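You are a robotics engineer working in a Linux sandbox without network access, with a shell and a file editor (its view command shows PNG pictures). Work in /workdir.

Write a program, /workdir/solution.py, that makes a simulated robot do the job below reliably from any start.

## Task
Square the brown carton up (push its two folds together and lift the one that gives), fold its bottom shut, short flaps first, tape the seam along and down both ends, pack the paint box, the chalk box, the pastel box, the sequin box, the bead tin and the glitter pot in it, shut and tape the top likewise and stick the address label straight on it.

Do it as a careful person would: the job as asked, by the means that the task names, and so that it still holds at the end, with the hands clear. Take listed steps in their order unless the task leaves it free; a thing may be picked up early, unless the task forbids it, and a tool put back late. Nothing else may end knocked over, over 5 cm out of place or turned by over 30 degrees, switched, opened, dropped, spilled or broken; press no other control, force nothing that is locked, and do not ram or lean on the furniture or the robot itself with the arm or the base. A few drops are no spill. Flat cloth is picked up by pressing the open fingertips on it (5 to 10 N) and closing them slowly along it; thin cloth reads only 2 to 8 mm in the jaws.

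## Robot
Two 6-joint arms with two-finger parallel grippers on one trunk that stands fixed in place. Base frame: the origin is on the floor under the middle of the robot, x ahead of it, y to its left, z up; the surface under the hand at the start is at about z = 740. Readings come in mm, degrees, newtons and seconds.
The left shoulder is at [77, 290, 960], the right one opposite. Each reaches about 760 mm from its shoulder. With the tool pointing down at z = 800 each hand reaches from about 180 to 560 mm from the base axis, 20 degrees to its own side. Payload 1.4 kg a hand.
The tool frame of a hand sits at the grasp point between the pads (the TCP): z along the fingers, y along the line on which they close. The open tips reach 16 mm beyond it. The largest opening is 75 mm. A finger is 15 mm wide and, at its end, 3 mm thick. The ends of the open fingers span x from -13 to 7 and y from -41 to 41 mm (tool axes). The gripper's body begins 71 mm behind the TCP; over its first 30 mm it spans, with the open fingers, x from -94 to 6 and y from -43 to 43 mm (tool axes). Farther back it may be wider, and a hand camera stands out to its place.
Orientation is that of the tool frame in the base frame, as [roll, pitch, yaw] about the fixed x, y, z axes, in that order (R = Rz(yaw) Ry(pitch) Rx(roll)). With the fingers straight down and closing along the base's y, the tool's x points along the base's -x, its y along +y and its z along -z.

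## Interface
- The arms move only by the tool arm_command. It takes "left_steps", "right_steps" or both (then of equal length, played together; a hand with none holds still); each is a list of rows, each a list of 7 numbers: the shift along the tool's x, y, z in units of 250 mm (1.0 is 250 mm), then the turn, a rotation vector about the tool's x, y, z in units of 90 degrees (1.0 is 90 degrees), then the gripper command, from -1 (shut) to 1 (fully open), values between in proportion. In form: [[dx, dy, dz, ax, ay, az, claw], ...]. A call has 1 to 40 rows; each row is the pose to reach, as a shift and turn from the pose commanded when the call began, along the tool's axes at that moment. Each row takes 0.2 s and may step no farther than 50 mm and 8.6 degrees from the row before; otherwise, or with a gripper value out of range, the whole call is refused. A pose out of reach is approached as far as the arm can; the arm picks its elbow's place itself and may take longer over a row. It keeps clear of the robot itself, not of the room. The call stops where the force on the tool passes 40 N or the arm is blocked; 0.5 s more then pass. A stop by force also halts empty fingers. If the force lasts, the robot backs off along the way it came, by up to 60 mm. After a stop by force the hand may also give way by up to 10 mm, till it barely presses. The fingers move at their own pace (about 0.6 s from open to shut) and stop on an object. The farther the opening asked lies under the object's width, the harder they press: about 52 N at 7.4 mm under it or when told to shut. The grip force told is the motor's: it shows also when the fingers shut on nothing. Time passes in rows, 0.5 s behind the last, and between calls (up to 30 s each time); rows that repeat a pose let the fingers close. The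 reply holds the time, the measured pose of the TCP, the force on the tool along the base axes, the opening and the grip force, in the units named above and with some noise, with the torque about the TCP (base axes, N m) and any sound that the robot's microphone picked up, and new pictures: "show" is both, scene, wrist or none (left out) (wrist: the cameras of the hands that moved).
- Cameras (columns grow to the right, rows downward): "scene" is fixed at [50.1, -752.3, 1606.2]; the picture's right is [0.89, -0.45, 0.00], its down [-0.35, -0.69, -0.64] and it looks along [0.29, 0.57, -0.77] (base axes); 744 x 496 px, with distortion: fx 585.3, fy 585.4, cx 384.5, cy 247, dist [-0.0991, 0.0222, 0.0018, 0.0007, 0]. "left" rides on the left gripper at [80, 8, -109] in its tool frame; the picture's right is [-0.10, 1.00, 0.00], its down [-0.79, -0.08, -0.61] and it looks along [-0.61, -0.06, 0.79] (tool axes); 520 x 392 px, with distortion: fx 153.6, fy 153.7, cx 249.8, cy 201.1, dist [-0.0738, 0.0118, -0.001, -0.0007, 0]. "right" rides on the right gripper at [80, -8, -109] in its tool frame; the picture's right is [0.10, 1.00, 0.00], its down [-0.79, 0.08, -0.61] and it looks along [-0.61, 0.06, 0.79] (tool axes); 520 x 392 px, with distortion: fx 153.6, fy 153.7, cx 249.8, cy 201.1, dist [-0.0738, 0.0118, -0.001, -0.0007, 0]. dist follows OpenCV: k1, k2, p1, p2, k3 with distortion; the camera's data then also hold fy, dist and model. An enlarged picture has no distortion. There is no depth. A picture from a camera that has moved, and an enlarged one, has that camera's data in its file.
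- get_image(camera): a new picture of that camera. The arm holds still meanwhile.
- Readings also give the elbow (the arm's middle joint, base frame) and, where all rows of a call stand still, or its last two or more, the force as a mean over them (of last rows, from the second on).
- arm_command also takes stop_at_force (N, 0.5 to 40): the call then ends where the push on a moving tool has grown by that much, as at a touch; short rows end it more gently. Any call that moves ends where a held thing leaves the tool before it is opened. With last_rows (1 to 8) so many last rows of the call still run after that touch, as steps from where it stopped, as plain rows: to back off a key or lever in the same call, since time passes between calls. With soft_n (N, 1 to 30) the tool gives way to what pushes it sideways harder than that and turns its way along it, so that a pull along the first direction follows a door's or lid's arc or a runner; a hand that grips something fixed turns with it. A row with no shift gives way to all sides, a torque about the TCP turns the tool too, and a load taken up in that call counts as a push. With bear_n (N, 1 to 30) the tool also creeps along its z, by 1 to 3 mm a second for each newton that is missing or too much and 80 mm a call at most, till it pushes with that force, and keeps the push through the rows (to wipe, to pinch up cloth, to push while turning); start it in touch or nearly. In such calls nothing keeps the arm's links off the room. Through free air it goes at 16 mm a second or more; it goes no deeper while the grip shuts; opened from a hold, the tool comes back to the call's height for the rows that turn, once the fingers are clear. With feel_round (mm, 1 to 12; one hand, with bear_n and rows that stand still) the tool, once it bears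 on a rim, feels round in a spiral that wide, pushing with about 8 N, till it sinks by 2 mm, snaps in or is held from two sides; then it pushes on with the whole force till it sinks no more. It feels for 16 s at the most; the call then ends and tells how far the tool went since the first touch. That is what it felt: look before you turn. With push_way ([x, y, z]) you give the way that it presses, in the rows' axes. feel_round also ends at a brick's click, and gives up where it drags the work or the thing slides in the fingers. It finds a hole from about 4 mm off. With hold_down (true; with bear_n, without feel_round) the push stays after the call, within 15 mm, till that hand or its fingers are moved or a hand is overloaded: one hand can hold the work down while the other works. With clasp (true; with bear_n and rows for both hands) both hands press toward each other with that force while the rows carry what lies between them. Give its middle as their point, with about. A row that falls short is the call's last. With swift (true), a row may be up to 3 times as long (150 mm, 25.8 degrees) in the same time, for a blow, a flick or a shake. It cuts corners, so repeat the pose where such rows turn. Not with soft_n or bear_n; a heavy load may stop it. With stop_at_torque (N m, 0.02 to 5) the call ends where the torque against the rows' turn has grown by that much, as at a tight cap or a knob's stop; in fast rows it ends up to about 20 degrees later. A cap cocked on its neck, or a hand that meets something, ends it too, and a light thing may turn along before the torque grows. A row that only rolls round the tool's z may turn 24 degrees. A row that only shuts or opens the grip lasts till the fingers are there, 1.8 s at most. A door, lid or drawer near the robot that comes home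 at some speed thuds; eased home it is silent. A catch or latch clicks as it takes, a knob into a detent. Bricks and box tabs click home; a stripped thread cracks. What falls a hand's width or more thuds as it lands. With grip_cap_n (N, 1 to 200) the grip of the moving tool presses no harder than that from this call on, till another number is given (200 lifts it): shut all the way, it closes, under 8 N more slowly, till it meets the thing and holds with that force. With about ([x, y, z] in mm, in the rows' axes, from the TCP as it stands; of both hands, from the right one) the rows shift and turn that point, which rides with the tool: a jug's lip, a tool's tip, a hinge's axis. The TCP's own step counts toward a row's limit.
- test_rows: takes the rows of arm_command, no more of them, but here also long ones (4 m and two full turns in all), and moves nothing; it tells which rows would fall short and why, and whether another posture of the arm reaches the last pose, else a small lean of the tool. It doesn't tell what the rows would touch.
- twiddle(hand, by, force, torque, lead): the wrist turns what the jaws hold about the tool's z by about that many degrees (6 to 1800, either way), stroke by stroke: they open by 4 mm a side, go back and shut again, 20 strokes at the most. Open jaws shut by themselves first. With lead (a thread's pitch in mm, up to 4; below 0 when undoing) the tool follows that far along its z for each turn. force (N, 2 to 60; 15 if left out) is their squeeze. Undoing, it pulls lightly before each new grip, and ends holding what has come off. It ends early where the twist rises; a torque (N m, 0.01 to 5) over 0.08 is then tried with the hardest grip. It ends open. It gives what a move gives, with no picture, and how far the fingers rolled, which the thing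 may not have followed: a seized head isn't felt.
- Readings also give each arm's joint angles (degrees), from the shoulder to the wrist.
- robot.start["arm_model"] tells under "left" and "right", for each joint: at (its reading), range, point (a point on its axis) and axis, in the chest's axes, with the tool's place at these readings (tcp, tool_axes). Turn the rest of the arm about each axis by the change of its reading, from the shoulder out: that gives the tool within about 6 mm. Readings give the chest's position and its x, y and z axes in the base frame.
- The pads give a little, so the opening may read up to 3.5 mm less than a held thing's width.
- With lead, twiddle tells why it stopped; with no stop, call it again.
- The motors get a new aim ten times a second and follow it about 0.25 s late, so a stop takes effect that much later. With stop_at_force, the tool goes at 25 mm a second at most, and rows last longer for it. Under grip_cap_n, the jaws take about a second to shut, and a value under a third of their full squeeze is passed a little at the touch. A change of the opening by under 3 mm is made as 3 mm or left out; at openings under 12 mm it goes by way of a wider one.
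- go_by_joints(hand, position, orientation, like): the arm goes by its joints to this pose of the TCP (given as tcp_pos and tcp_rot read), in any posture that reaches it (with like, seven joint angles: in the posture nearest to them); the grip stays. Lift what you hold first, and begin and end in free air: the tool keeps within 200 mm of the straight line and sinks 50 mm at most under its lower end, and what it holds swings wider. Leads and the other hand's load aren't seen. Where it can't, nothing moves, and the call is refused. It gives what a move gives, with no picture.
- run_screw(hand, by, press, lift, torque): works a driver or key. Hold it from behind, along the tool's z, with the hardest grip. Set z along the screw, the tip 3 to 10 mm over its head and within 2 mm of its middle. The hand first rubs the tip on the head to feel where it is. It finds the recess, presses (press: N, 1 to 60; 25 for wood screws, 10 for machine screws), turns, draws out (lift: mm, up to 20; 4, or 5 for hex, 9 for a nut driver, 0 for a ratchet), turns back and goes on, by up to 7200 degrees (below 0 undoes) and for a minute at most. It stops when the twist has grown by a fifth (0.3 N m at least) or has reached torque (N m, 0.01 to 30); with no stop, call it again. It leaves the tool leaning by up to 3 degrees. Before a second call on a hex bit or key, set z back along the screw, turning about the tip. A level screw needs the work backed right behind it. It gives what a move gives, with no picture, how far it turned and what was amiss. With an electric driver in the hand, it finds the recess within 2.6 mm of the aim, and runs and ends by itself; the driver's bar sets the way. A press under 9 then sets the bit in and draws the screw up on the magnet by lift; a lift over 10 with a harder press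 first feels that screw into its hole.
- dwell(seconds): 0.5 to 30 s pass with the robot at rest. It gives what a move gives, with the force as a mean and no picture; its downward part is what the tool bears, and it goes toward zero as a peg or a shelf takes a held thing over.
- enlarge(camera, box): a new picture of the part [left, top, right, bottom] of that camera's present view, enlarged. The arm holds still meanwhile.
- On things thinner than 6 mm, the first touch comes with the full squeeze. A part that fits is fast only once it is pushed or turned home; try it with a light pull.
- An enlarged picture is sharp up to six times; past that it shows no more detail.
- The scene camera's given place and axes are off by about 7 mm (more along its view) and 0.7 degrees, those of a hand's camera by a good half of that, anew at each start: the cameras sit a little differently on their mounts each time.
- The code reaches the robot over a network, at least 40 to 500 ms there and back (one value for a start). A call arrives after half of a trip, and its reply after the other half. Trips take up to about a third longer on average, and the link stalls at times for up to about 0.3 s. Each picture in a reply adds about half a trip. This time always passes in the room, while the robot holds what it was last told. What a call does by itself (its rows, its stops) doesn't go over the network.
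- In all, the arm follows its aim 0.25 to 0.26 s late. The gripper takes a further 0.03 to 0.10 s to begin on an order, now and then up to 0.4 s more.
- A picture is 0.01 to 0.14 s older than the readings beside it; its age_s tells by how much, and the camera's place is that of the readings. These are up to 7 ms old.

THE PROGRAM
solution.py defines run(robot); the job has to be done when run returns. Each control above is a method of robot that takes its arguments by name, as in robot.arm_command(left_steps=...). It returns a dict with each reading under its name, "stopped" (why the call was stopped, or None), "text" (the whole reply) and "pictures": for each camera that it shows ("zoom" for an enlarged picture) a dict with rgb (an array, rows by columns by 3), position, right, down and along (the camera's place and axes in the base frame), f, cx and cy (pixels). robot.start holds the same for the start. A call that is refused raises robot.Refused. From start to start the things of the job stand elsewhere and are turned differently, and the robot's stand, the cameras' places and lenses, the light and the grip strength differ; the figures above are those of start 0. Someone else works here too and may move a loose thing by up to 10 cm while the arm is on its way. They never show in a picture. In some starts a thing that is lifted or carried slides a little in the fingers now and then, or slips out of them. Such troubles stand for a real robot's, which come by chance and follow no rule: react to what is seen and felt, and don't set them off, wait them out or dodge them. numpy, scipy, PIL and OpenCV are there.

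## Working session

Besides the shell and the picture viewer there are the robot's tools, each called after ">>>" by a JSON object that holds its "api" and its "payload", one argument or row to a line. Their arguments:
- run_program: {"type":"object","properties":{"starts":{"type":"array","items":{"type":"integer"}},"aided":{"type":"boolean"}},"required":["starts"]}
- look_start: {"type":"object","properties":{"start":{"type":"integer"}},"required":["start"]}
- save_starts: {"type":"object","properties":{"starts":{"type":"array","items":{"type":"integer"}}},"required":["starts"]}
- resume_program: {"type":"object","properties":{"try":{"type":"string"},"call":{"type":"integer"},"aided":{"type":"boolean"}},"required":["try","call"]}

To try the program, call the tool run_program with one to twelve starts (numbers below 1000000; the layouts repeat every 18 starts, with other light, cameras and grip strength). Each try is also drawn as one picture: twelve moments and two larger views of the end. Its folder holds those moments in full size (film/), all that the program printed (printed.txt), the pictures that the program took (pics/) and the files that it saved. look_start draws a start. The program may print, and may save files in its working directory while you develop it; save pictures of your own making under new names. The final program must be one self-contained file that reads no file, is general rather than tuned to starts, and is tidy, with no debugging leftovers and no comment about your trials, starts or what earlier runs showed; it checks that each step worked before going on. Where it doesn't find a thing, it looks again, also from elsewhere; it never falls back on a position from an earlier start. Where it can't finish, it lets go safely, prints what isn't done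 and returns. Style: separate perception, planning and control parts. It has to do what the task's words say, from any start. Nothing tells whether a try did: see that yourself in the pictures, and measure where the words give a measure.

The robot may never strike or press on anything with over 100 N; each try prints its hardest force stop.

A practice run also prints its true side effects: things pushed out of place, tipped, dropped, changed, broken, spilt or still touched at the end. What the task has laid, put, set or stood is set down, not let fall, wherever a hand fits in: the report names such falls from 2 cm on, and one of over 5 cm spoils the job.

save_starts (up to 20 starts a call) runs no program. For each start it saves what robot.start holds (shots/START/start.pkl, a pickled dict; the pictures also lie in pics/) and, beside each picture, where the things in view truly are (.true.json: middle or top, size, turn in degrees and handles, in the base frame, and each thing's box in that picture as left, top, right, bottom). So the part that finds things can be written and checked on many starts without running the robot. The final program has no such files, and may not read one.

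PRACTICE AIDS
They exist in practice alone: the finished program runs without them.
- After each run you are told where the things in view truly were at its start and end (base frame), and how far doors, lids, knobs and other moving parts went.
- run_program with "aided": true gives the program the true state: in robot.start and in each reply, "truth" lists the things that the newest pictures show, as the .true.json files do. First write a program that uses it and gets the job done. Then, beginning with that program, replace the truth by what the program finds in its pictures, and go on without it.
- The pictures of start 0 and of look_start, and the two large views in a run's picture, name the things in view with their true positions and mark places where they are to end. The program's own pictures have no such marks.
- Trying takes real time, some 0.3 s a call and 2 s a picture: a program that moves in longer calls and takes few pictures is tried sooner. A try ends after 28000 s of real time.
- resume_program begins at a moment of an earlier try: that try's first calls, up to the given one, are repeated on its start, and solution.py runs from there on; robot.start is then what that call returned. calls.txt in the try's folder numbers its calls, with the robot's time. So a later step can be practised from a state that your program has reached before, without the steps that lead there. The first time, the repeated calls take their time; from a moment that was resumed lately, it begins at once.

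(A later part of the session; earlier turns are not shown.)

```bash
cd /workdir && cat m/f_control.py && cat dev.py exp/soft.py
```

```text
# ======================================================================================================= control
class Arm:
    """What is known of one arm. `tool` and `goal` are true poses; `read` and `sent` are in the motors' terms."""

    def __init__(self, hand):
        self.hand, self.load, self.wrench, self.adrift = hand, NO_LOAD, np.zeros(6), True
        self.q = self.read = self.tool = self.goal = self.sent = self.opening = self.asked_opening = self.force = self.way_back = None

    def balls(self, opening=None, loaded=True):
        own = hand_balls(self.opening if opening is None else opening)
        return np.vstack([own[:-CAMERA_BALLS], self.load.balls[:None if loaded else 0], own[-CAMERA_BALLS:]])

    @property
    def tip(self):
        return apply(self.tool, FINGERTIP)

    @property
    def idle(self):
        return self.load.weight == 0 and not self.wrench.any() and self.opening < self.asked_opening + 1.2


def far_short(text, poses):
    """Whether a call that told of a row out of reach has ended well short of the last of its poses."""
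    misses = re.findall(r'row (\d+):[^)]*short by ([\d.]+) mm and ([\d.]+) degrees', text)
    return not misses or any(np.any(vec(*gap(poses[int(row) - 1], poses[-1])) + np.array(miss, float) > (8, 3)) for row, *miss in misses)


class Rig:
    """Moves the arms along paths of true poses and forces, and takes pictures with their cameras."""
    MOST_ROWS, LONGEST_STEP, WIDEST_TURN = 40, 48.0, 8.3

    def __init__(self, robot):
        self.robot, self.calibration, self.heard = robot, Calibration(), ''
        self.arms = {hand: Arm(hand) for hand in HANDS}
        self.take_in(robot.start)
        self.lenses = {hand: Lens(robot.start['pictures'][hand], self.arms[hand].read) for hand in HANDS}
        for arm in self.arms.values():
            arm.goal, arm.sent, arm.asked_opening = arm.tool, arm.read, arm.opening

    def take_in(self, reply):
        for hand, arm in self.arms.items():
            if f'{hand}_tcp_pos' in reply:
                arm.read = pose(reply[f'{hand}_tcp_pos'], Rotation.from_euler('xyz', reply[f'{hand}_tcp_rot'], degrees=True).as_matrix())
                arm.q = inverse(hand, arm.read)[0]
                arm.tool = self.calibration.tool(hand, arm.q)
                arm.opening = float(reply[f'{hand}_opening'])
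                arm.force = np.array(reply.get(f'{hand}_mean force', reply[f'{hand}_wrist_force']), float)
        self.heard += ''.join(line for line in reply.get('text', '').splitlines() if line.startswith('heard'))
        return reply.get('stopped')

    def recalibrate(self, calibration):
        self.calibration = calibration
        for hand, arm in self.arms.items():
            arm.tool = arm.goal = calibration.tool(hand, arm.q)

    def commands(self, hand, path):
        """The poses to ask for: beyond the path by as much as the soft joints give under its forces and the load."""
        load = self.arms[hand].load
        wrenches = path.wrenches + Path.through(path.poses, EZ * load.weight, load.centre).wrenches
        q, _ = self.calibration.readings(hand, path.poses)
        q = q + joint_give(hand, q, wrenches)
        return forward(hand, np.clip(q, JOINT_RANGE[:, 0] + (1, 1, 18, 1, 2, 1), JOINT_RANGE[:, 1] - (1, 1, 1, 1, 2, 1)))

    def move(self, paths, step=33.0, turn=6.8, hold=0, opening=None, **options):
        """Plays paths of equal length, one a hand, and tells why that was stopped, or None."""
        def counts(paths, step, turn):
            gaps = [gap(path.poses[:-1], path.poses[1:]) for path in paths]
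            return np.ceil(np.max([np.maximum(distances / step, angles / turn) for distances, angles in gaps], 0) + 1e-6).astype(int)

        def asked(hand):
            return Path.through(np.concatenate([self.arms[hand].sent[None], self.commands(hand, rows[hand].part(1))]))

        rows = {}
        for hand, path in paths.items():
            arm = self.arms[hand]
            rows[hand] = Path(arm.goal[None], arm.wrench[None]).then(path if isinstance(path, Path) else Path.through(path))
            if opening is not None:
                arm.asked_opening = opening
        cuts = counts([*rows.values(), *map(asked, rows)], 1.1 * step, 1.1 * turn)
        rows = {hand: path.divided(cuts) for hand, path in rows.items()}
        commands = {hand: asked(hand) for hand in rows}
        cuts = counts(commands.values(), self.LONGEST_STEP, self.WIDEST_TURN)
        order = np.r_[1:cuts.sum() + 1, [cuts.sum()] * hold].astype(int)
        rows, commands = ({hand: path.divided(cuts) for hand, path in some.items()} for some in (rows, commands))
        for first in range(0, len(order), self.MOST_ROWS):
            some = order[first:first + self.MOST_ROWS]
            stopped = self.send({hand: path.poses[some] for hand, path in commands.items()}, options)
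            for hand, path in rows.items():
                arm = self.arms[hand]
                if stopped:
                    arm.goal, arm.sent, arm.wrench, arm.adrift = arm.tool, arm.read, np.zeros(6), True
                else:
                    arm.goal, arm.sent, arm.wrench = path.poses[some[-1]], commands[hand].poses[some[-1]], path.wrenches[some[-1]]
            if stopped:
                return stopped
        return None

    def send(self, commands, options):
        steps = {}
        for hand, poses in commands.items():
            local = inv(self.arms[hand].sent) @ poses
            claw = np.full(len(poses), np.clip(2 * self.arms[hand].asked_opening / FULL_OPENING - 1, -1, 1))
            steps[f'{hand}_steps'] = np.column_stack([place_of(local) / 250, rotvec(local[:, :3, :3]) / 90, claw]).tolist()
        reply = self.robot.arm_command(**steps, **options)
        short = [hand for hand in commands if f'{hand} hand out of reach' in reply['text']]
        for hand in short:
            self.arms[hand].adrift = True
        return self.take_in(reply) or ('out of reach' if any(far_short(reply['text'], commands[hand]) for hand in short) else None)

    def anchor(self, hand):
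        """In free air: makes the robot's commanded pose the one that is meant, where a stop may have parted them."""
        arm = self.arms[hand]
        distance, angle = gap(arm.read, arm.sent)
        if arm.adrift or distance > 9 or angle > 3.5:
            sent = self.commands(hand, Path.through(arm.goal))[0]
            angles = Rotation.from_matrix(sent[:3, :3]).as_euler('xyz', degrees=True)
            try:
                arm.adrift = bool(self.take_in(self.robot.go_by_joints(hand=hand, position=place_of(sent).tolist(), orientation=angles.tolist())))
            except self.robot.Refused:
                return
            arm.sent = arm.read if arm.adrift else sent
            self.wait(0.6)

    def wait(self, seconds):
        self.take_in(self.robot.dwell(seconds=seconds))

    def grip(self, hand, opening, **options):
        """Sets the fingers and tells the opening that they come to."""
        arm = self.arms[hand]
        self.move({hand: Path(arm.goal[None], arm.wrench[None])}, hold=3, opening=opening, **options)
        return arm.opening

    def look(self, hand, points):
        """A picture from the hand's camera, enlarged to these points."""
        lens, arm = self.lenses[hand], self.arms[hand]
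        box = lens.box_around(apply_each(inv(arm.tool), points))
        picture = self.robot.enlarge(camera=hand, box=box)['pictures']['zoom']
        second = self.arms[OTHER[hand]]
        own = arm.balls(loaded=False)[:-CAMERA_BALLS]
        screens = [(apply_each(arm.tool, own[:, :3]), own[:, 3]),
                   arm_balls(second.hand, inverse(second.hand, second.tool)[0], second.balls(loaded=False))]
        return View(picture, hand, lens, self.calibration, screens)


class Tracker:
    """Keeps a point of a tool on its way against unknown forces, with a force that it sums up from the point's errors.

    Where the point presses on a surface, an error that way tells where the surface is, and the way is shifted instead.
    """

    def __init__(self, arm, point=FINGERTIP, gain=0.5, limit=7.0):
        self.arm, self.point, self.gain, self.limit = arm, point, gain, limit
        self.trim, self.shift, self.pressing, self.force = np.zeros((4, 3))

    def path(self, poses, force, pressing=(0, 0, 0)):
        """`pressing` is the direction in which the point presses on a surface, if it does. The trim turns with the force."""
        self.trim = self.trim + np.cross(np.cross(unit(self.force), unit(force)), self.trim)
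        self.pressing, self.force = unit(pressing), force
        self.trim = self.across(self.trim)
        return Path.through(shifted(poses, self.shift), force + self.trim, self.point)

    def across(self, v):
        return v - self.pressing * (self.pressing @ v)

    def learn(self):
        """Takes the present error into account and tells how large it is."""
        error = apply(self.arm.goal, self.point) - apply(self.arm.tool, self.point)
        push = self.gain * point_stiffness(self.arm.hand, self.arm.q, self.point) @ self.across(error)
        self.trim = capped(self.across(self.trim + push), self.limit)
        self.shift = capped(self.shift - 0.8 * (error - self.across(error)), 18)
        return norm(error)




# ---------------------------------------------------------------- development only
import pickle, io, traceback, base64, zlib, time, os
np.set_printoptions(precision=1, suppress=True, linewidth=170)
_logf = open('dev.txt', 'w')
def say(*a): print(*a, file=_logf, flush=True)
RESUMES = []; RESUME = None; UNTIL = None; VERBOSE = False; KEEP = True
class _P(pickle.Pickler):
    def persistent_id(self, o):
        if isinstance(o, Rec): return '#robot'
        if isinstance(o, type) and globals().get(o.__name__) is o and o.__module__ == Trouble.__module__: return o.__name__
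def dumps(o):
    b = io.BytesIO(); _P(b).dump(o); return b.getvalue()
def loads(b, robot=None):
    u = pickle.Unpickler(io.BytesIO(b))
    class U(pickle.Unpickler):
        def persistent_load(self, n): return robot if n == '#robot' else globals()[n]
    return U(io.BytesIO(b)).load()
class Rec:
    def __init__(self, robot):
        self.robot, self.start, self.Refused = robot, robot.start, robot.Refused
        self.n = RESUME[0] if RESUME else 0; self.truth = {}; self.truth_seen = {}; self.fresh = {}; self.log = []; self.states = {}; self.t = 0; self.views = 0; self.tag = ''
        self.note(robot.start)
    def note(self, r):
        self.t = r.get('t', self.t)
        if r.get('pictures'):
            self.fresh = {k['name']: k for k in r.get('truth') or []}; self.truth.update(self.fresh); self.truth_seen.update(self.fresh)
    def __getattr__(self, name):
        f = getattr(self.robot, name)
        def g(**kw):
            try: r = f(**kw)
            except self.Refused as e: say('  REFUSED', name, e); raise
            self.n += 1; self.note(r)
            if name not in ('enlarge', 'get_image'):
                extra = [l for l in r['text'].split('\n') if not l.startswith(('stops so far', 't:', 'left_', 'right_', 'chest', 'left joints', 'right joints', 'truth'))]
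                if extra and not extra[0].startswith('heard: rip'): say('  !', self.n, name, ' | '.join(extra)[:260])
            self.log.append((self.n, name, kw, {k: v for k, v in r.items() if k not in ('pictures', 'truth')}))
            return r
        return g
_look, _move = Rig.look, Rig.move
def look(self, hand, points):
    v = _look(self, hand, points); R = self.robot; R.views += 1
    if KEEP: open('v%03d.pkl' % R.n, 'wb').write(dumps(dict(view=v, truth=R.fresh, tag=R.tag, calibration=self.calibration.values, t=R.t)))
    return v
def move(self, paths, **kw):
    s = _move(self, paths, **kw)
    if VERBOSE:
        for h in paths:
            a = self.arms[h]
            say('  mv', self.robot.n, h[0], a.tip.round(), 'err', (a.tip - apply(a.goal, FINGERTIP)).round(), '%.0fd' % gap(a.tool, a.goal)[1], 'F', a.force.round(), 'w', a.wrench[:3].round(), 'o', a.opening)
    return s
Rig.look, Rig.move = look, move
def tcarton(t):
    ab=lambda n:''.join(w[0] for w in n.split()[2:4]); o=''
    a,b=t.get('brown carton left wall'),t.get('brown carton right wall'); k=t.get('brown carton')
    if k: o+="T%s "%k.get("tilt")
    if a and b: a,b=vec(*a['centre']),vec(*b['centre']); o+='mid %s yaw %.1f '%((a+b)/2,heading(a-b)-90)
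    return o+' '.join('%s:%.0f'%(ab(n),k['now']) for n,k in sorted(t.items()) if 'carton' in n and 'now' in k and 'back wall' not in n and 'right wall' not in n)
def peek(job,cams=('scene',)):
    t={}
    for c in cams: t.update({k['name']:k for k in job.rig.robot.get_image(camera=c).get('truth') or []})
    say('   PEEK',job.rig.robot.n,tcarton(t)); return t
def snap(job,at,size=400,cam='scene'):
    R=job.rig.robot; p=R.start['pictures'].get('scene') or R.get_image(camera='scene')['pictures']['scene']; l=apply(inv(camera_pose(p)),at); u=l[:2]/l[2]*p['f']+(p['cx'],p['cy']); h=size/2*p['f']/l[2]*vec(1.5,1); u=np.clip(u,h,(744,496)-h)
    cv2.imwrite('snap%04d.png'%R.n,R.enlarge(camera='scene',box=[int(v) for v in(*(u-h),*(u+h))])['pictures']['zoom']['rgb'][:,:,::-1])
def _wrap(name,report):
    f=getattr(Bench,name)
    def g(self,*a,**k):
        R=self.rig.robot; R.truth_seen={}; r=f(self,*a,**k); say('  SEE',R.n,name[4:],report(self,R.truth_seen,*a)); return r
    setattr(Bench,name,g)
def _d(frame,k,turn=0): return str(np.r_[place_of(frame)[:2]-k['centre'][:2],wrap(yaw_of(frame)-k['yaw']-turn,180)]) if k else '-'
_wrap('see_tube',lambda j,t:'%s %.0f | %s'%(flat_place(j.tube.frame),j.tube.shear,tcarton(t)))
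_wrap('see_carton',lambda j,t,*a:'%s %s sk %.0f | %s'%(flat_place(j.carton.frame),j.carton.flaps.round(),j.carton.skew,tcarton(t)))
_wrap('see_gun',lambda j,t:'%s err %s'%(flat_place(j.gun),_d(j.gun@pose((-141.5,50.5,0)),t.get('red tape gun'))))
_wrap('see_label',lambda j,t:'%s err %s'%(flat_place(j.label),_d(j.label,t.get('address label'),90)))
_wrap('see_good',lambda j,t,g:'%s %s err %s'%(g.name,flat_place(j.goods[g]),_d(j.goods[g],t.get(g.name))))
_locate=locate; SCORES=[]
def locate(*a,**k):
    f=_locate(*a,**k)
    if VERBOSE or (f.agreement<0.6 and len(f.value)!=3): say('     fit',f.value.round(),'%.2f %.2f'%f[1:])
    return f
class FRESH: pass
FRESH = FRESH(); FRESH.packed = []; FRESH.reaches = dict.fromkeys(GOODS, 0); FRESH.label_laid = False
def checkpoint(job, name, index):
    R = job.rig.robot; R.states[name] = (R.n, dumps((job, index, R.truth))); pickle.dump(R.states, open('states.pkl', 'wb'))
def run(robot):
    global RESUME, UNTIL
    if RESUMES:
        RESUME = min(RESUMES, key=lambda r: sum(norm(place_of(a.read) - robot.start.get(h + '_tcp_pos', place_of(a.read))) for h, a in loads(zlib.decompress(base64.b64decode(r[1])))[0].arms.items()))
        UNTIL = RESUME[2] or UNTIL
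    robot = Rec(robot); first = k = 0; t0 = time.time()
    if RESUME: job, first, robot.truth = loads(zlib.decompress(base64.b64decode(RESUME[1])), robot)
    else: job = Job(robot)
    for _a in job.arms.values(): vars(_a).setdefault('way_back', None)
    for _k, _v in vars(Job.__new__(Job) if 0 else FRESH).items(): vars(job).setdefault(_k, _v)
    try:
        steps = job.steps()
        for k in range(first, len(steps)):
            checkpoint(job, str(k), k); robot.tag = str(k)
            if UNTIL is not None and k >= UNTIL: break
            say('== %d %s  call %d t %.0f real %.0f' % (k, steps[k][0], robot.n, robot.t, time.time() - t0))
            if not job.attempt(*steps[k]): checkpoint(job, 'e', k); return
        else: checkpoint(job, str(len(steps)), len(steps))
        if 'experiment' in globals(): experiment(job); checkpoint(job, 'x', k)
    except Exception: say(traceback.format_exc()); print('EXC', traceback.format_exc()[-300:]); checkpoint(job, 'e', k)
    finally:
        say('== end call %d t %.0f real %.0f views %d' % (robot.n, robot.t, time.time() - t0, robot.views)); pickle.dump(robot.log, open('log.pkl', 'wb'))
def folds(job):
    t={}
    for c in ('right','left'): t.update({k['name']:k for k in job.rig.robot.get_image(camera=c).get('truth') or []})
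    o=[]
    for h,n in (('right','brown carton right wall'),('left','brown carton left wall')):
        k=t.get(n)
        if k: p=vec(*k['pivot']); p=2*vec(*k['centre'])-p if h=='right' else p; o.append('%s %s s=%.1f'%(h[0],apply(inv(job.arms[h].tool),p).round(),k['now']))
    say('    FOLDS',*o)
WATCH = None; SNAP = 0
_hmove = Hands.move
def hmove(self, paths, **k):
    try: _hmove(self, paths, **k)
    finally:
        R = self.rig.robot
        if WATCH and WATCH[0] <= R.n <= WATCH[1]:
            t = {}
            for c in ('right', 'left', 'scene'):
                t.update({k['name']: k for k in R.get_image(camera=c).get('truth') or []})
                if 'brown carton left wall' in t and 'brown carton right wall' in t: break
            say('     W', R.n, tcarton(t))
            if SNAP: snap(self, np.mean([a.tip for a in self.arms.values() if a.hand in paths], 0), SNAP)
Hands.move = hmove
_shares=taped_shares; _ct=Job.check_tape; _iic=Bench.is_in_carton
def ct(self):
    try: _ct(self)
    except Trouble as t:
        if 'along the whole' not in str(t): raise
        say('  SOFT TROUBLE', t)
    snap(self, place_of(raised(self.carton.frame, self.carton.top)), 330)
Job.check_tape=ct
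def iic(self, good):
    r=_iic(self, good); t=self.rig.robot.fresh.get(good.name) or self.rig.robot.truth.get(good.name)
    true=bool(np.all(np.abs(apply(inv(self.carton.frame), vec(*t['centre']))[:2])<(WIDTH/2,LENGTH/2)))
    if r!=true: say('  SOFT TROUBLE packed', good.name, r, true)
    return true
Bench.is_in_carton=iic
def experiment(job): job.attempt('take the hands clear', job.stand_back)
```

```bash
cd /workdir && grep -v "fit\|roll" runs/087_start40/dev.txt | awk '/== 16/{p=1} p' | cut -c1-220 | head -90; ls runs/087_start40 | head -30 | tr '\n' ' '
```

```text
== 16 tape the top  call 636 t 1467 real 1737
  mv 637 l [302.  72. 961.] err [ 0. -1. -0.] 0d F [ 1. -0.  2.] w [0. 0. 0.] o 0.0
  mv 639 l [ 320.   19. 1056.] err [-1.  0. -0.] 1d F [0. 1. 0.] w [0. 0. 0.] o 0.0
  mv 641 r [ 321. -159. 1071.] err [-3. -1. -1.] 0d F [ 0.  0. -2.] w [0. 0. 0.] o 0.0
  SEE 642 carton [426.4 -83.1  36.8] [90. 71. 89. 88.] sk -0 | T90 bt:53 ft:51 lb:90 lt:90 lw:88 rt:90
  mv 643 l [420. -75. 922.] err [-1.  1.  2.] 0d F [-0. -0.  1.] w [0. 0. 0.] o 74.9
  mv 644 l [422. -77. 882.] err [ 2. -2.  7.] 1d F [ 0. -1.  1.] w [0. 0. 0.] o 74.9
  mv 645 l [416. -73. 857.] err [ -4.   3. -12.] 2d F [ 1. -0.  5.] w [  0.   0. -10.] o 38.9
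  mv 646 l [415. -73. 852.] err [ -5.   2. -13.] 2d F [ 4. -4.  6.] w [  0.   0. -10.] o 36.0
  mv 647 l [415. -71. 846.] err [ -5.   4. -13.] 2d F [0. 0. 5.] w [  0.   0. -11.] o 32.6
  mv 648 l [415. -71. 840.] err [ -6.   4. -14.] 2d F [-1.  1.  6.] w [  0.   0. -11.] o 32.4
  mv 649 l [415. -71. 840.] err [-5.  4. -9.] 2d F [-2.  0.  9.] w [  0.   0. -11.] o 29.8
  mv 650 l [412. -68. 835.] err [ -8.   7. -14.] 3d F [ 1. -1. 20.] w [  0.   0. -22.] o 29.8
  mv 651 r [ 406. -239.  924.] err [-2.  0. -0.] 0d F [-0. -1.  1.] w [0. 0. 0.] o 0.0
  mv 653 r [ 307. -155. 1063.] err [-2.  1. -5.] 1d F [-0. -1. -1.] w [0. 0. 0.] o 0.0
  SEE 654 carton [426.2 -82.6  37.7] [90. 90. 90. 89.] sk 0 | T90 bb:90 bt:90 ft:90 lt:90 lw:88 rt:90
  mv 655 r [ 411. -447.  956.] err [-4.  1. -0.] 1d F [ 0.  0. -0.] w [0. 0. 0.] o 0.0
  SEE 656 gun [ 547.3 -375.    52.8] err -
  mv 657 r [ 404. -508.  822.] err [-2. -0.  1.] 1d F [ 1. -1.  0.] w [0. 0. 0.] o 51.6
  mv 659 r [ 405. -507.  752.] err [-3.  1.  1.] 1d F [ 0. -0.  1.] w [0. 0. 0.] o 51.6
  mv 660 r [ 405. -507.  751.] err [-3.  1.  0.] 0d F [-1.  1.  0.] w [0. 0. 0.] o 21.8
  mv 661 r [ 407. -507.  835.] err [-2.  0. -6.] 0d F [ 0. -1. -5.] w [0. 0. 0.] o 21.8
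   grip [-192.   -2.    3.  180.] [-195.4    4.9    0.1  180. ]
  ! 663 arm_command stopped in row 10 (right hand): the held thing left the tool; the commanded pose is now the measured one
  mv 663 r [ 514. -454.  941.] err [0. 0. 0.] 0d F [ 0. -0. -0.] w [0. 0. 0.] o 0.0
  TROUBLE 663 Trouble('a move was stopped: stopped in row 10 (right hand): the held thing left the tool; the commanded pose is now the measured one') 5 ['attempt:2103', 'tape:2482', 'go:1845', 'hmove:2740', 'move:1830']
  mv 664 l [ 439. -100. 1023.] err [ 18. -22. 104.] 22d F [ 1. -0. -1.] w [0. 0. 0.] o 29.5
  mv 665 r [ 514. -453. 1008.] err [-0.  1. -3.] 0d F [0. 0. 0.] w [0. 0. 0.] o 0.0
  mv 666 l [ 439. -100. 1023.] err [ 18. -22. 104.] 22d F [-0.  0. -1.] w [0. 0. 0.] o 0.0
  mv 667 r [ 514. -453. 1008.] err [-0.  1. -3.] 0d F [ 0. -0. -1.] w [0. 0. 0.] o 0.0
  mv 668 l [339.  58. 992.] err [ 21. -21.  36.] 23d F [ 1. -1. -1.] w [0. 0. 0.] o 0.0
  mv 672 l [ 323.   27. 1063.] err [-0.  1. -0.] 1d F [-1.  1. -1.] w [0. 0. 0.] o 0.0
  mv 676 r [ 314. -146. 1075.] err [ 1.  1. -1.] 0d F [ 1. -0.  0.] w [0. 0. 0.] o 0.0
  SEE 677 carton [430.  -86.5  37. ] [91. 71. 91. 90.] sk -0 | T90 bt:53 ft:53 lb:90 lt:89 lw:88 rt:90
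  mv 678 l [423. -77. 915.] err [-1.  1. -4.] 1d F [ 2. -2.  1.] w [0. 0. 0.] o 74.9
  mv 679 l [424. -80. 880.] err [ 0. -1.  5.] 1d F [ 0. -0.  1.] w [0. 0. 0.] o 74.9
  mv 680 l [419. -74. 855.] err [ -5.   4. -15.] 2d F [-0.  1.  4.] w [  0.   0. -10.] o 38.9
  mv 681 l [418. -74. 849.] err [ -6.   5. -16.] 2d F [0. 0. 6.] w [  0.   0. -10.] o 34.8
  mv 682 l [418. -73. 844.] err [ -6.   5. -15.] 2d F [-0. -1.  5.] w [  0.   0. -11.] o 31.4
  mv 683 l [418. -73. 840.] err [ -6.   5. -14.] 2d F [-0. -0.  6.] w [  0.   0. -11.] o 31.4
  mv 684 l [418. -75. 840.] err [-6.  4. -9.] 2d F [ 2. -1.  9.] w [  0.   0. -11.] o 31.4
  mv 685 l [415. -70. 835.] err [ -9.   8. -14.] 3d F [ 1. -2. 19.] w [  0.   0. -22.] o 31.4
  mv 686 r [ 408. -245.  931.] err [-1. -1.  1.] 0d F [-1.  0. -0.] w [0. 0. 0.] o 0.0
  mv 688 r [ 328. -159. 1068.] err [ 0. -0. -3.] 0d F [-0.  0.  2.] w [0. 0. 0.] o 0.0
  SEE 689 carton [430.2 -87.5  37.4] [90. 89. 89. 90.] sk 0 | T90 bt:90 ft:90 lb:90 lt:90 lw:88 rt:90
  mv 690 r [ 409. -455.  951.] err [-1.  1.  2.] 0d F [-0. -0. -0.] w [0. 0. 0.] o 0.0
  SEE 691 gun [ 565.4 -400.    90.1] err -
  mv 692 r [ 514. -578.  815.] err [-0. -0. -1.] 1d F [ 1. -0.  0.] w [0. 0. 0.] o 52.1
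  mv 694 r [ 522. -587.  777.] err [-18.  12.  26.] 0d F [-5.  4. 15.] w [0. 0. 0.] o 51.8
  mv 695 r [ 533. -590.  777.] err [-7.  9. 26.] 3d F [ 1.  1. 14.] w [0. 0. 0.] o 0.0
  mv 696 r [ 520. -593.  754.] err [-20.   7.   3.] 1d F [-1.  1.  9.] w [0. 0. 0.] o 52.3
  mv 697 r [ 524. -593.  777.] err [-16.   7. -44.] 1d F [ 1. -1. -0.] w [0. 0. 0.] o 52.1
  mv 698 r [ 475. -521.  953.] err [-1. -1. -3.] 1d F [ 1. -0.  1.] w [0. 0. 0.] o 52.1
  SEE 699 gun [ 576.4 -409.2   82.8] err -
  mv 700 r [ 508. -585.  822.] err [ 1. -1.  4.] 1d F [-2.  1.  0.] w [0. 0. 0.] o 52.1
  mv 702 r [ 521. -599.  777.] err [-1.  3. 26.] 2d F [-3.  2. 14.] w [0. 0. 0.] o 52.1
  mv 703 r [ 519. -600.  766.] err [-3.  2. 15.] 1d F [-1.  1. 10.] w [0. 0. 0.] o 0.0
  mv 704 r [ 509. -598.  755.] err [-13.   4.   4.] 1d F [-2.  0.  7.] w [0. 0. 0.] o 52.6
  mv 705 r [ 516. -599.  784.] err [ -6.   2. -37.] 1d F [-3.  1. -0.] w [0. 0. 0.] o 52.3
  mv 706 r [ 475. -526.  950.] err [-0.  1. -2.] 1d F [ 2. -1.  1.] w [0. 0. 0.] o 52.3
  SEE 707 gun [ 582.9 -412.3   89.1] err -
  mv 708 r [ 513. -583.  816.] err [ 0. -2.  4.] 1d F [-1.  2.  1.] w [0. 0. 0.] o 52.3
  ! 710 arm_command stopped in row 3 (right hand): the force on the tool passed its limit at 40 N (the readings are from after the stop); the commanded pose is now the measured one
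  mv 710 r [ 513. -584.  786.] err [0. 0. 0.] 0d F [ 6. -4. -0.] w [0. 0. 0.] o 52.3
  TROUBLE 710 Trouble('a move was stopped: stopped in row 3 (right hand): the force on the tool passed its limit at 40 N (the readings are from after the stop); the commanded pose is now the measured one') 7 ['attempt:21
  mv 711 l [ 458. -121.  964.] err [ 34. -40. 114.] 22d F [ 1.  0. -0.] w [0. 0. 0.] o 28.8
  mv 712 l [ 457. -121.  963.] err [ 33. -40. 113.] 22d F [ 2. -2.  0.] w [0. 0. 0.] o 43.0
  mv 713 l [ 431.  -94. 1100.] err [ -4.  -1. 109.] 22d F [ 2. -1. -1.] w [0. 0. 0.] o 43.0
  mv 714 l [ 382.  -44. 1263.] err [-48.  51.  93.] 22d F [ 0. -1. -1.] w [0. 0. 0.] o 43.0
  mv 715 r [ 484. -540.  831.] err [-4.  1. -3.] 1d F [ 6. -2.  1.] w [0. 0. 0.] o 52.3
  mv 716 l [ 382.  -44. 1263.] err [-49.  51.  93.] 23d F [ 0. -0. -0.] w [0. 0. 0.] o 0.0
  mv 717 r [ 485. -539.  832.] err [-3.  1. -2.] 1d F [ 2. -1.  0.] w [0. 0. 0.] o 0.0
  mv 718 l [ 331.   55. 1004.] err [ 17. -18.  40.] 23d F [ 1. -1. -1.] w [0. 0. 0.] o 0.0
  mv 722 l [ 312.   17. 1061.] err [ 1.  1. -1.] 0d F [-0.  2. -3.] w [0. 0. 0.] o 0.0
  mv 726 r [ 328. -138. 1073.] err [-1.  2. -1.] 0d F [4. 0. 3.] w [0. 0. 0.] o 0.0
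  SEE 727 carton [434.  -90.8  37.2] [90. 71. 90. 90.] sk -0 | T90 bt:53 ft:53 lb:90 lt:90 lw:88 rt:90
  mv 728 l [429. -83. 924.] err [1. 0. 4.] 1d F [0. 1. 0.] w [0. 0. 0.] o 74.4
  mv 729 l [429. -83. 880.] err [ 1. -1.  5.] 1d F [-0.  1.  1.] w [0. 0. 0.] o 74.4
  mv 730 l [423. -79. 855.] err [ -5.   4. -15.] 2d F [1. 0. 5.] w [  0.   0. -10.] o 39.4
  mv 731 l [422. -78. 849.] err [ -6.   5. -15.] 2d F [0. 1. 5.] w [  0.   0. -10.] o 35.3
  mv 732 l [422. -78. 844.] err [ -6.   5. -15.] 2d F [ 2. -0.  5.] w [  0.   0. -11.] o 31.9
  mv 733 l [422. -77. 840.] err [ -6.   5. -14.] 2d F [0. 1. 7.] w [  0.   0. -11.] o 31.7
  mv 734 l [423. -77. 840.] err [-5.  6. -9.] 2d F [ 0. -1.  9.] w [  0.   0. -11.] o 29.0
  mv 735 l [420. -74. 835.] err [ -8.   9. -14.] 3d F [ 0. -1. 19.] w [  0.   0. -22.] o 29.0
  mv 736 r [ 359. -271.  937.] err [-0. -1.  2.] 0d F [-0. -0.  2.] w [0. 0. 0.] o 0.0
  mv 738 r [ 319. -168. 1060.] err [ 0.  3. -3.] 0d F [-0. -1. -2.] w [0. 0. 0.] o 0.0
  SEE 739 carton [434.1 -93.4  37.4] [90. 90. 90. 90.] sk 0 | T90 bt:90 ft:90 lb:90 lt:90 lw:88 rt:90
  mv 740 r [ 490. -523.  954.] err [-2.  3.  2.] 0d F [-1.  1.  0.] w [0. 0. 0.] o 0.0
  SEE 741 gun [ 582.2 -414.    88.9] err -
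  mv 742 r [ 513. -584.  815.] err [ 0. -1.  3.] 1d F [-7.  3. -0.] w [0. 0. 0.] o 51.6
calls.txt dev.txt film film.png log.pkl pics printed.txt snap0350.png solution.py states.pkl v006.pkl v008.pkl v010.pkl v012.pkl v014.pkl v016.pkl v018.pkl v020.pkl v026.pkl v028.pkl v030.pkl v032.pkl v034.pkl v036.pkl v038.pkl v040.pkl v042.pkl v044.pkl v046.pkl v048.pkl 
```

```bash
cd /workdir && cat m/c_things.py && grep -n "def \|^class " m/d_see.py
```

```text
# ========================================================================================= the things of the job
TABLE = 740.0
LENGTH, WIDTH, WALL, FLAP, CARD = 240.0, 170.0, 101.0, 85.0, 3.5  # the carton, between its creases
SHEET_WIDTH, SHEET_HEIGHT, SHEET_LEAN, SHEET_FOOT = 420.0, 297.0, 30.0, TABLE + 1


def sheet_plane(x, y, yaw, lean=SHEET_LEAN, z=SHEET_FOOT):
    """The instruction sheet's frame: from the middle of its foot, x to the right, y up the sheet, z out of it."""
    return pose(vec(x, y, z), rot(EZ, yaw) @ rot(EY, lean) @ aim(-EX, -EY))


def sheet_corners(plane):
    return apply_each(plane, vec((-0.5, 0.5, 0.5, -0.5), (0, 0, 1, 1), 0) * (SHEET_WIDTH, SHEET_HEIGHT, 0))


def sheet_boxes(plane):
    """The sheet with its prop, and the room's wall behind it."""
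    wall = place_of(plane)[0] + 190
    return [Box.spanning(plane, (-SHEET_WIDTH / 2, 0, -120), (SHEET_WIDTH / 2, SHEET_HEIGHT, 2)),
            Box.spanning(pose(), (wall, -1500, 0), (wall + 500, 1500, 2000))]


# ---------------------------------------------------------------------------------------------------- the carton
LONG_HINGE, SHORT_HINGE = 51.5, 47.5  # from the walls' middle to the creases of the long and the short flaps
ON_FLAPS, ON_BOTTOM = LONG_HINGE + FLAP, LONG_HINGE + CARD / 2  # height of the walls' middle over the table


class Tube(namedtuple('Tube', 'frame shear')):
    """The carton lying on a long wall, flat (shear 0) to square (90). The frame is under that wall's middle, x along the tube."""

    def short_wall(self, side):
        """From its lower fold the wall runs along -y."""
        return self.frame @ pose(vec(0, side * LENGTH / 2, CARD / 2 + CARD * cos(self.shear) * (side > 0)), rot(EX, -self.shear))

    def boxes(self):
        long, short = vec(LONG_HINGE + FLAP, LENGTH / 2, CARD / 2), vec(SHORT_HINGE + FLAP, WIDTH / 2, CARD / 2)
        left, right = (self.short_wall(side) @ pose(-WIDTH / 2 * EY) for side in (1, -1))
        roof = pose(apply(left, -WIDTH / 2 * EY), self.frame[..., :3, :3]) @ pose(-LENGTH / 2 * EY)
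        return [Box(raised(self.frame, CARD / 2), long), Box(roof, long), Box(left, short), Box(right, short)]


class Carton(namedtuple('Carton', 'frame middle flaps skew', defaults=[0.0])):
    """The carton standing. The frame is on the table, y along the seam; `middle` is the height of the walls' middle.

    Sides are numbered 0 to 3: +y (short), -x (long), -y (short), +x (long). `flaps` are the upper flaps' angles, 0 upright.
    `skew` is how far the short walls are turned from square.
    """

    @property
    def top(self):
        return self.middle + LONG_HINGE + CARD / 2

    def side(self, k):
        """The frame at the middle of a side's upper crease: y outward, z up."""
        if k % 2:
            return self.frame @ level_pose((k - 2) * WIDTH / 2 * cos(self.skew), (k - 2) * WIDTH / 2 * sin(self.skew), self.middle + LONG_HINGE, 90 * k)
        return self.frame @ level_pose(0, (1 - k) * LENGTH / 2, self.middle + SHORT_HINGE, 90 * k + self.skew)

    def flap(self, k, angle=None):
        """The frame at a flap's crease: y out of its outer face, z toward its edge."""
        return turned(self.side(k), EX, self.flaps[..., k] if angle is None else angle)

    def flap_box(self, k, angle=None):
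        half = (LENGTH if k % 2 else WIDTH - 8) / 2 - 1
        return Box.spanning(self.flap(k, angle), (-half, -CARD / 2, 0), (half, CARD / 2, FLAP))

    def wall_boxes(self):
        halves = [(LENGTH if k % 2 else WIDTH) / 2 + CARD / 2 for k in range(4)]
        walls = [Box.spanning(self.side(k), (-h, -CARD / 2, -self.middle - (LONG_HINGE if k % 2 else SHORT_HINGE)), (h, CARD / 2, 0))
                 for k, h in enumerate(halves)]
        return walls + [Box.spanning(self.frame, (-WIDTH / 2, -LENGTH / 2, 0), (WIDTH / 2, LENGTH / 2, 2 * CARD))] * (self.middle < ON_FLAPS)

    def boxes(self):
        return self.wall_boxes() + [self.flap_box(k) for k in range(4)]

    def facing(self, yaw):
        """The same carton, described by whichever of its two frames is nearer to this yaw."""
        if abs(wrap(yaw_of(self.frame) - yaw)) <= 90:
            return self
        return self._replace(frame=turned(self.frame, EZ, 180), flaps=np.roll(self.flaps, 2))


# ------------------------------------------------------------------------------- the goods, the gun and the label
def drum(frame, radius, low, high):
    """Corners of a cylinder about a frame's z."""
    angles = np.arange(0, 360, 15)[:, None]
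    return apply_each(frame, vec(radius * cos(angles), radius * sin(angles), vec(low, high)).reshape(-1, 3))


class Good(namedtuple('Good', 'name size round tint')):
    """One of the things to be packed. Its frame is under its middle, x along its length."""

    def box(self, frame):
        return Box(raised(frame, self.size[2] / 2), vec(*self.size) / 2)

    def solid(self, frame):
        return drum(frame, self.size[1] / 2, 0, self.size[2]) if self.round else self.box(frame).corners()


GOODS = [Good('paint box', (90, 45, 28), False, (-0.6, -0.45)), Good('chalk box', (85, 52, 22), False, (-0.5, 0.46)),
         Good('pastel box', (75, 48, 20), False, (0.56, -0.75)), Good('sequin box', (60, 45, 24), False, (0.36, 0.56)),
         Good('bead tin', (52, 52, 24), True, (0.16, -1.1)), Good('glitter pot', (42, 42, 32), True, (0.48, 0.24))]

# The gun's frame is at the roller's middle: x from the handle to the roller, y toward the roll, z along the roller.
GUN_LYING, ROLLER, TAPE_WIDTH = 29.0, 12.0, 50.0  # the frame's height when it lies; the roller's radius
ROLL, ROLL_RADIUS, HUB, HUB_RADIUS = pose((-107, 60, 0)), 53.5, pose((-107, 60, 26)), 35.0
HANDLE = ((-294, 22, -15), (-169, 43, 15))
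GUN_CENTRE, GUN_WEIGHT = vec(-110, 42, -4), 3.7
GUN_BALLS = np.array([(0, 0, z, 13) for z in (-17, 0, 17)] + [(-30, 20, z, 17) for z in (-15, 12)]
                     + [(-107 + 30 * cos(a), 60 + 30 * sin(a), 0, 32) for a in range(0, 360, 45)]
                     + [(x, 32.5, 0, 18) for x in range(-280, -170, 25)], float)


def gun_grip(p):
    """The tool in the gun's frame, from its place along and across the handle, its lean to the roller and its turn."""
    p = np.asarray(p, float)
    return pose(vec(p[..., 0], 32.5, p[..., 1]), leaning(vec(p[..., 2], 0, p[..., 3])))


def gun_boxes(frame):
    return [Box.spanning(frame, *span) for span in (HANDLE, ((-160, 22, -29), (-53, 95, 27)), ((-143, 5, -29), (-70, 112, 27)),
                                                    ((-60, -12, -29), (12, 40, 27)))]


# The label's frame is at its middle, x along its length and away from the end that stands out over the feeder.
LABEL_LENGTH, LABEL_WIDTH, FEEDER_HEIGHT = 114.0, 76.0, 75.0


def label_corners(frame):
    return apply_each(frame, vec((-1, 1, 1, -1), (-1, -1, 1, 1), 0) * (LABEL_LENGTH / 2, LABEL_WIDTH / 2, 0))


def label_thirds(frame, droops):
    """The corners of the thirds of a label that is held by one end; each third droops from the one before by one of these angles."""
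    third, hinge, corners = LABEL_LENGTH / 3, frame @ pose(-LABEL_LENGTH / 2 * EX), []
    for droop in np.moveaxis(droops, -1, 0):
        hinge = turned(hinge, EY, droop)
        corners.append(apply_each(hinge, vec((0, 1, 1, 0), (-1, -1, 1, 1), 0) * (third, LABEL_WIDTH / 2, 0)))
        hinge = hinge @ pose(third * EX)
    return corners


def feeder_box(label):
    return Box.spanning(label, (-27, -60, -FEEDER_HEIGHT), (91, 60, -1))


2:def camera_pose(picture):
6:def camera_matrix(picture):
10:class Lens:
13:    def __init__(self, picture, tool):
18:    def box_around(self, points):
28:class View:
31:    def __init__(self, picture, hand, lens, calibration, screens):
38:    def project(self, points, camera=None):
43:    def on_plane(self, pixels, plane, camera=None):
50:    def flattened(self, image, plane, low, high, step=1.0):
56:    def paint(self, canvas, solids, value, scale=1.0):
62:    def fixed_point(self, points, scale):
65:    def in_sight(self, hiders=()):
79:def fill(canvas, pixels, value):
83:def blurred(image, sigma):
87:class Evidence:
90:    def __init__(self, view, image, hiders=(), scale=0.5):
95:    def area(self, solids):
104:    def sums(self, solids, image=None):
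117:def covering(evidences, shape):
119:    def merit(tried):
125:def likeliest(tried, merits, apart, most):
137:def brighter_than_around(view, sigma):
144:def find_sheet(view):
149:    def plane(p):
153:    def shape(p):
156:    def refined(p):
174:class SheetPrint:
178:    def __init__(self, view, plane):
186:    def flat(self, view, plane):
191:    def shifts(self, view, plane, reach):
203:    def sighting(self, view, plane):
219:def summit(three):
224:def calibrate(sightings, plane):
235:    def parts(x):
239:    def misses(x):
255:def paper_white(sightings):
270:def tint_of(rgb):
276:class Colours:
279:    def __init__(self, view):
286:    def depth(self, tint):
290:    def like(self, tint, palest=0.4, deepest=3.0, degrees=14):
295:    def cardboard(self, taped=False):
298:    def white(self):
301:    def dark(self):
304:    def table(self):
308:def lying(p, height=0.0):
312:def flat_place(frame):
319:def locate(views, terms, starts, spread, hiders=(), sweeps=(), pull=0.0):
329:    def merit_by(evidences):
347:def closed(image, view, millimetres):
353:def hulls(mask, view, millimetres):
362:def sweep_over(xs, ys, yaws, *rest):
370:def corners_of(boxes):
374:def find_tube(views, guess=None, hiders=()):
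386:def find_carton(views, guess, hiders=()):
388:    def carton(p):
400:def taped_shares(views, carton):
402:    def taped(view, plane, first, last):
411:def find_good(views, good, guess=None, reach=0.0, hiders=()):
415:    def its_look(view):
421:    def shape(p):
424:    def shares(evidences):
431:    def fit(place):
449:def find_gun(views, guess=None, hiders=()):
451:    def frame(p):
454:    def red(view):
457:    def red_parts(p):
460:    def coloured(view):
463:    def coloured_parts(p):
475:def find_grip(view, tool, guess):
479:    def misses(p, rim):
494:def label_paper(view):
504:def find_label(views, guess=None, hiders=()):
506:    def frame(p):
509:    def both(p):
522:def find_label_over_carton(views, carton, guess, droop):
524:    def paper(view):
530:    def frame(p):
```

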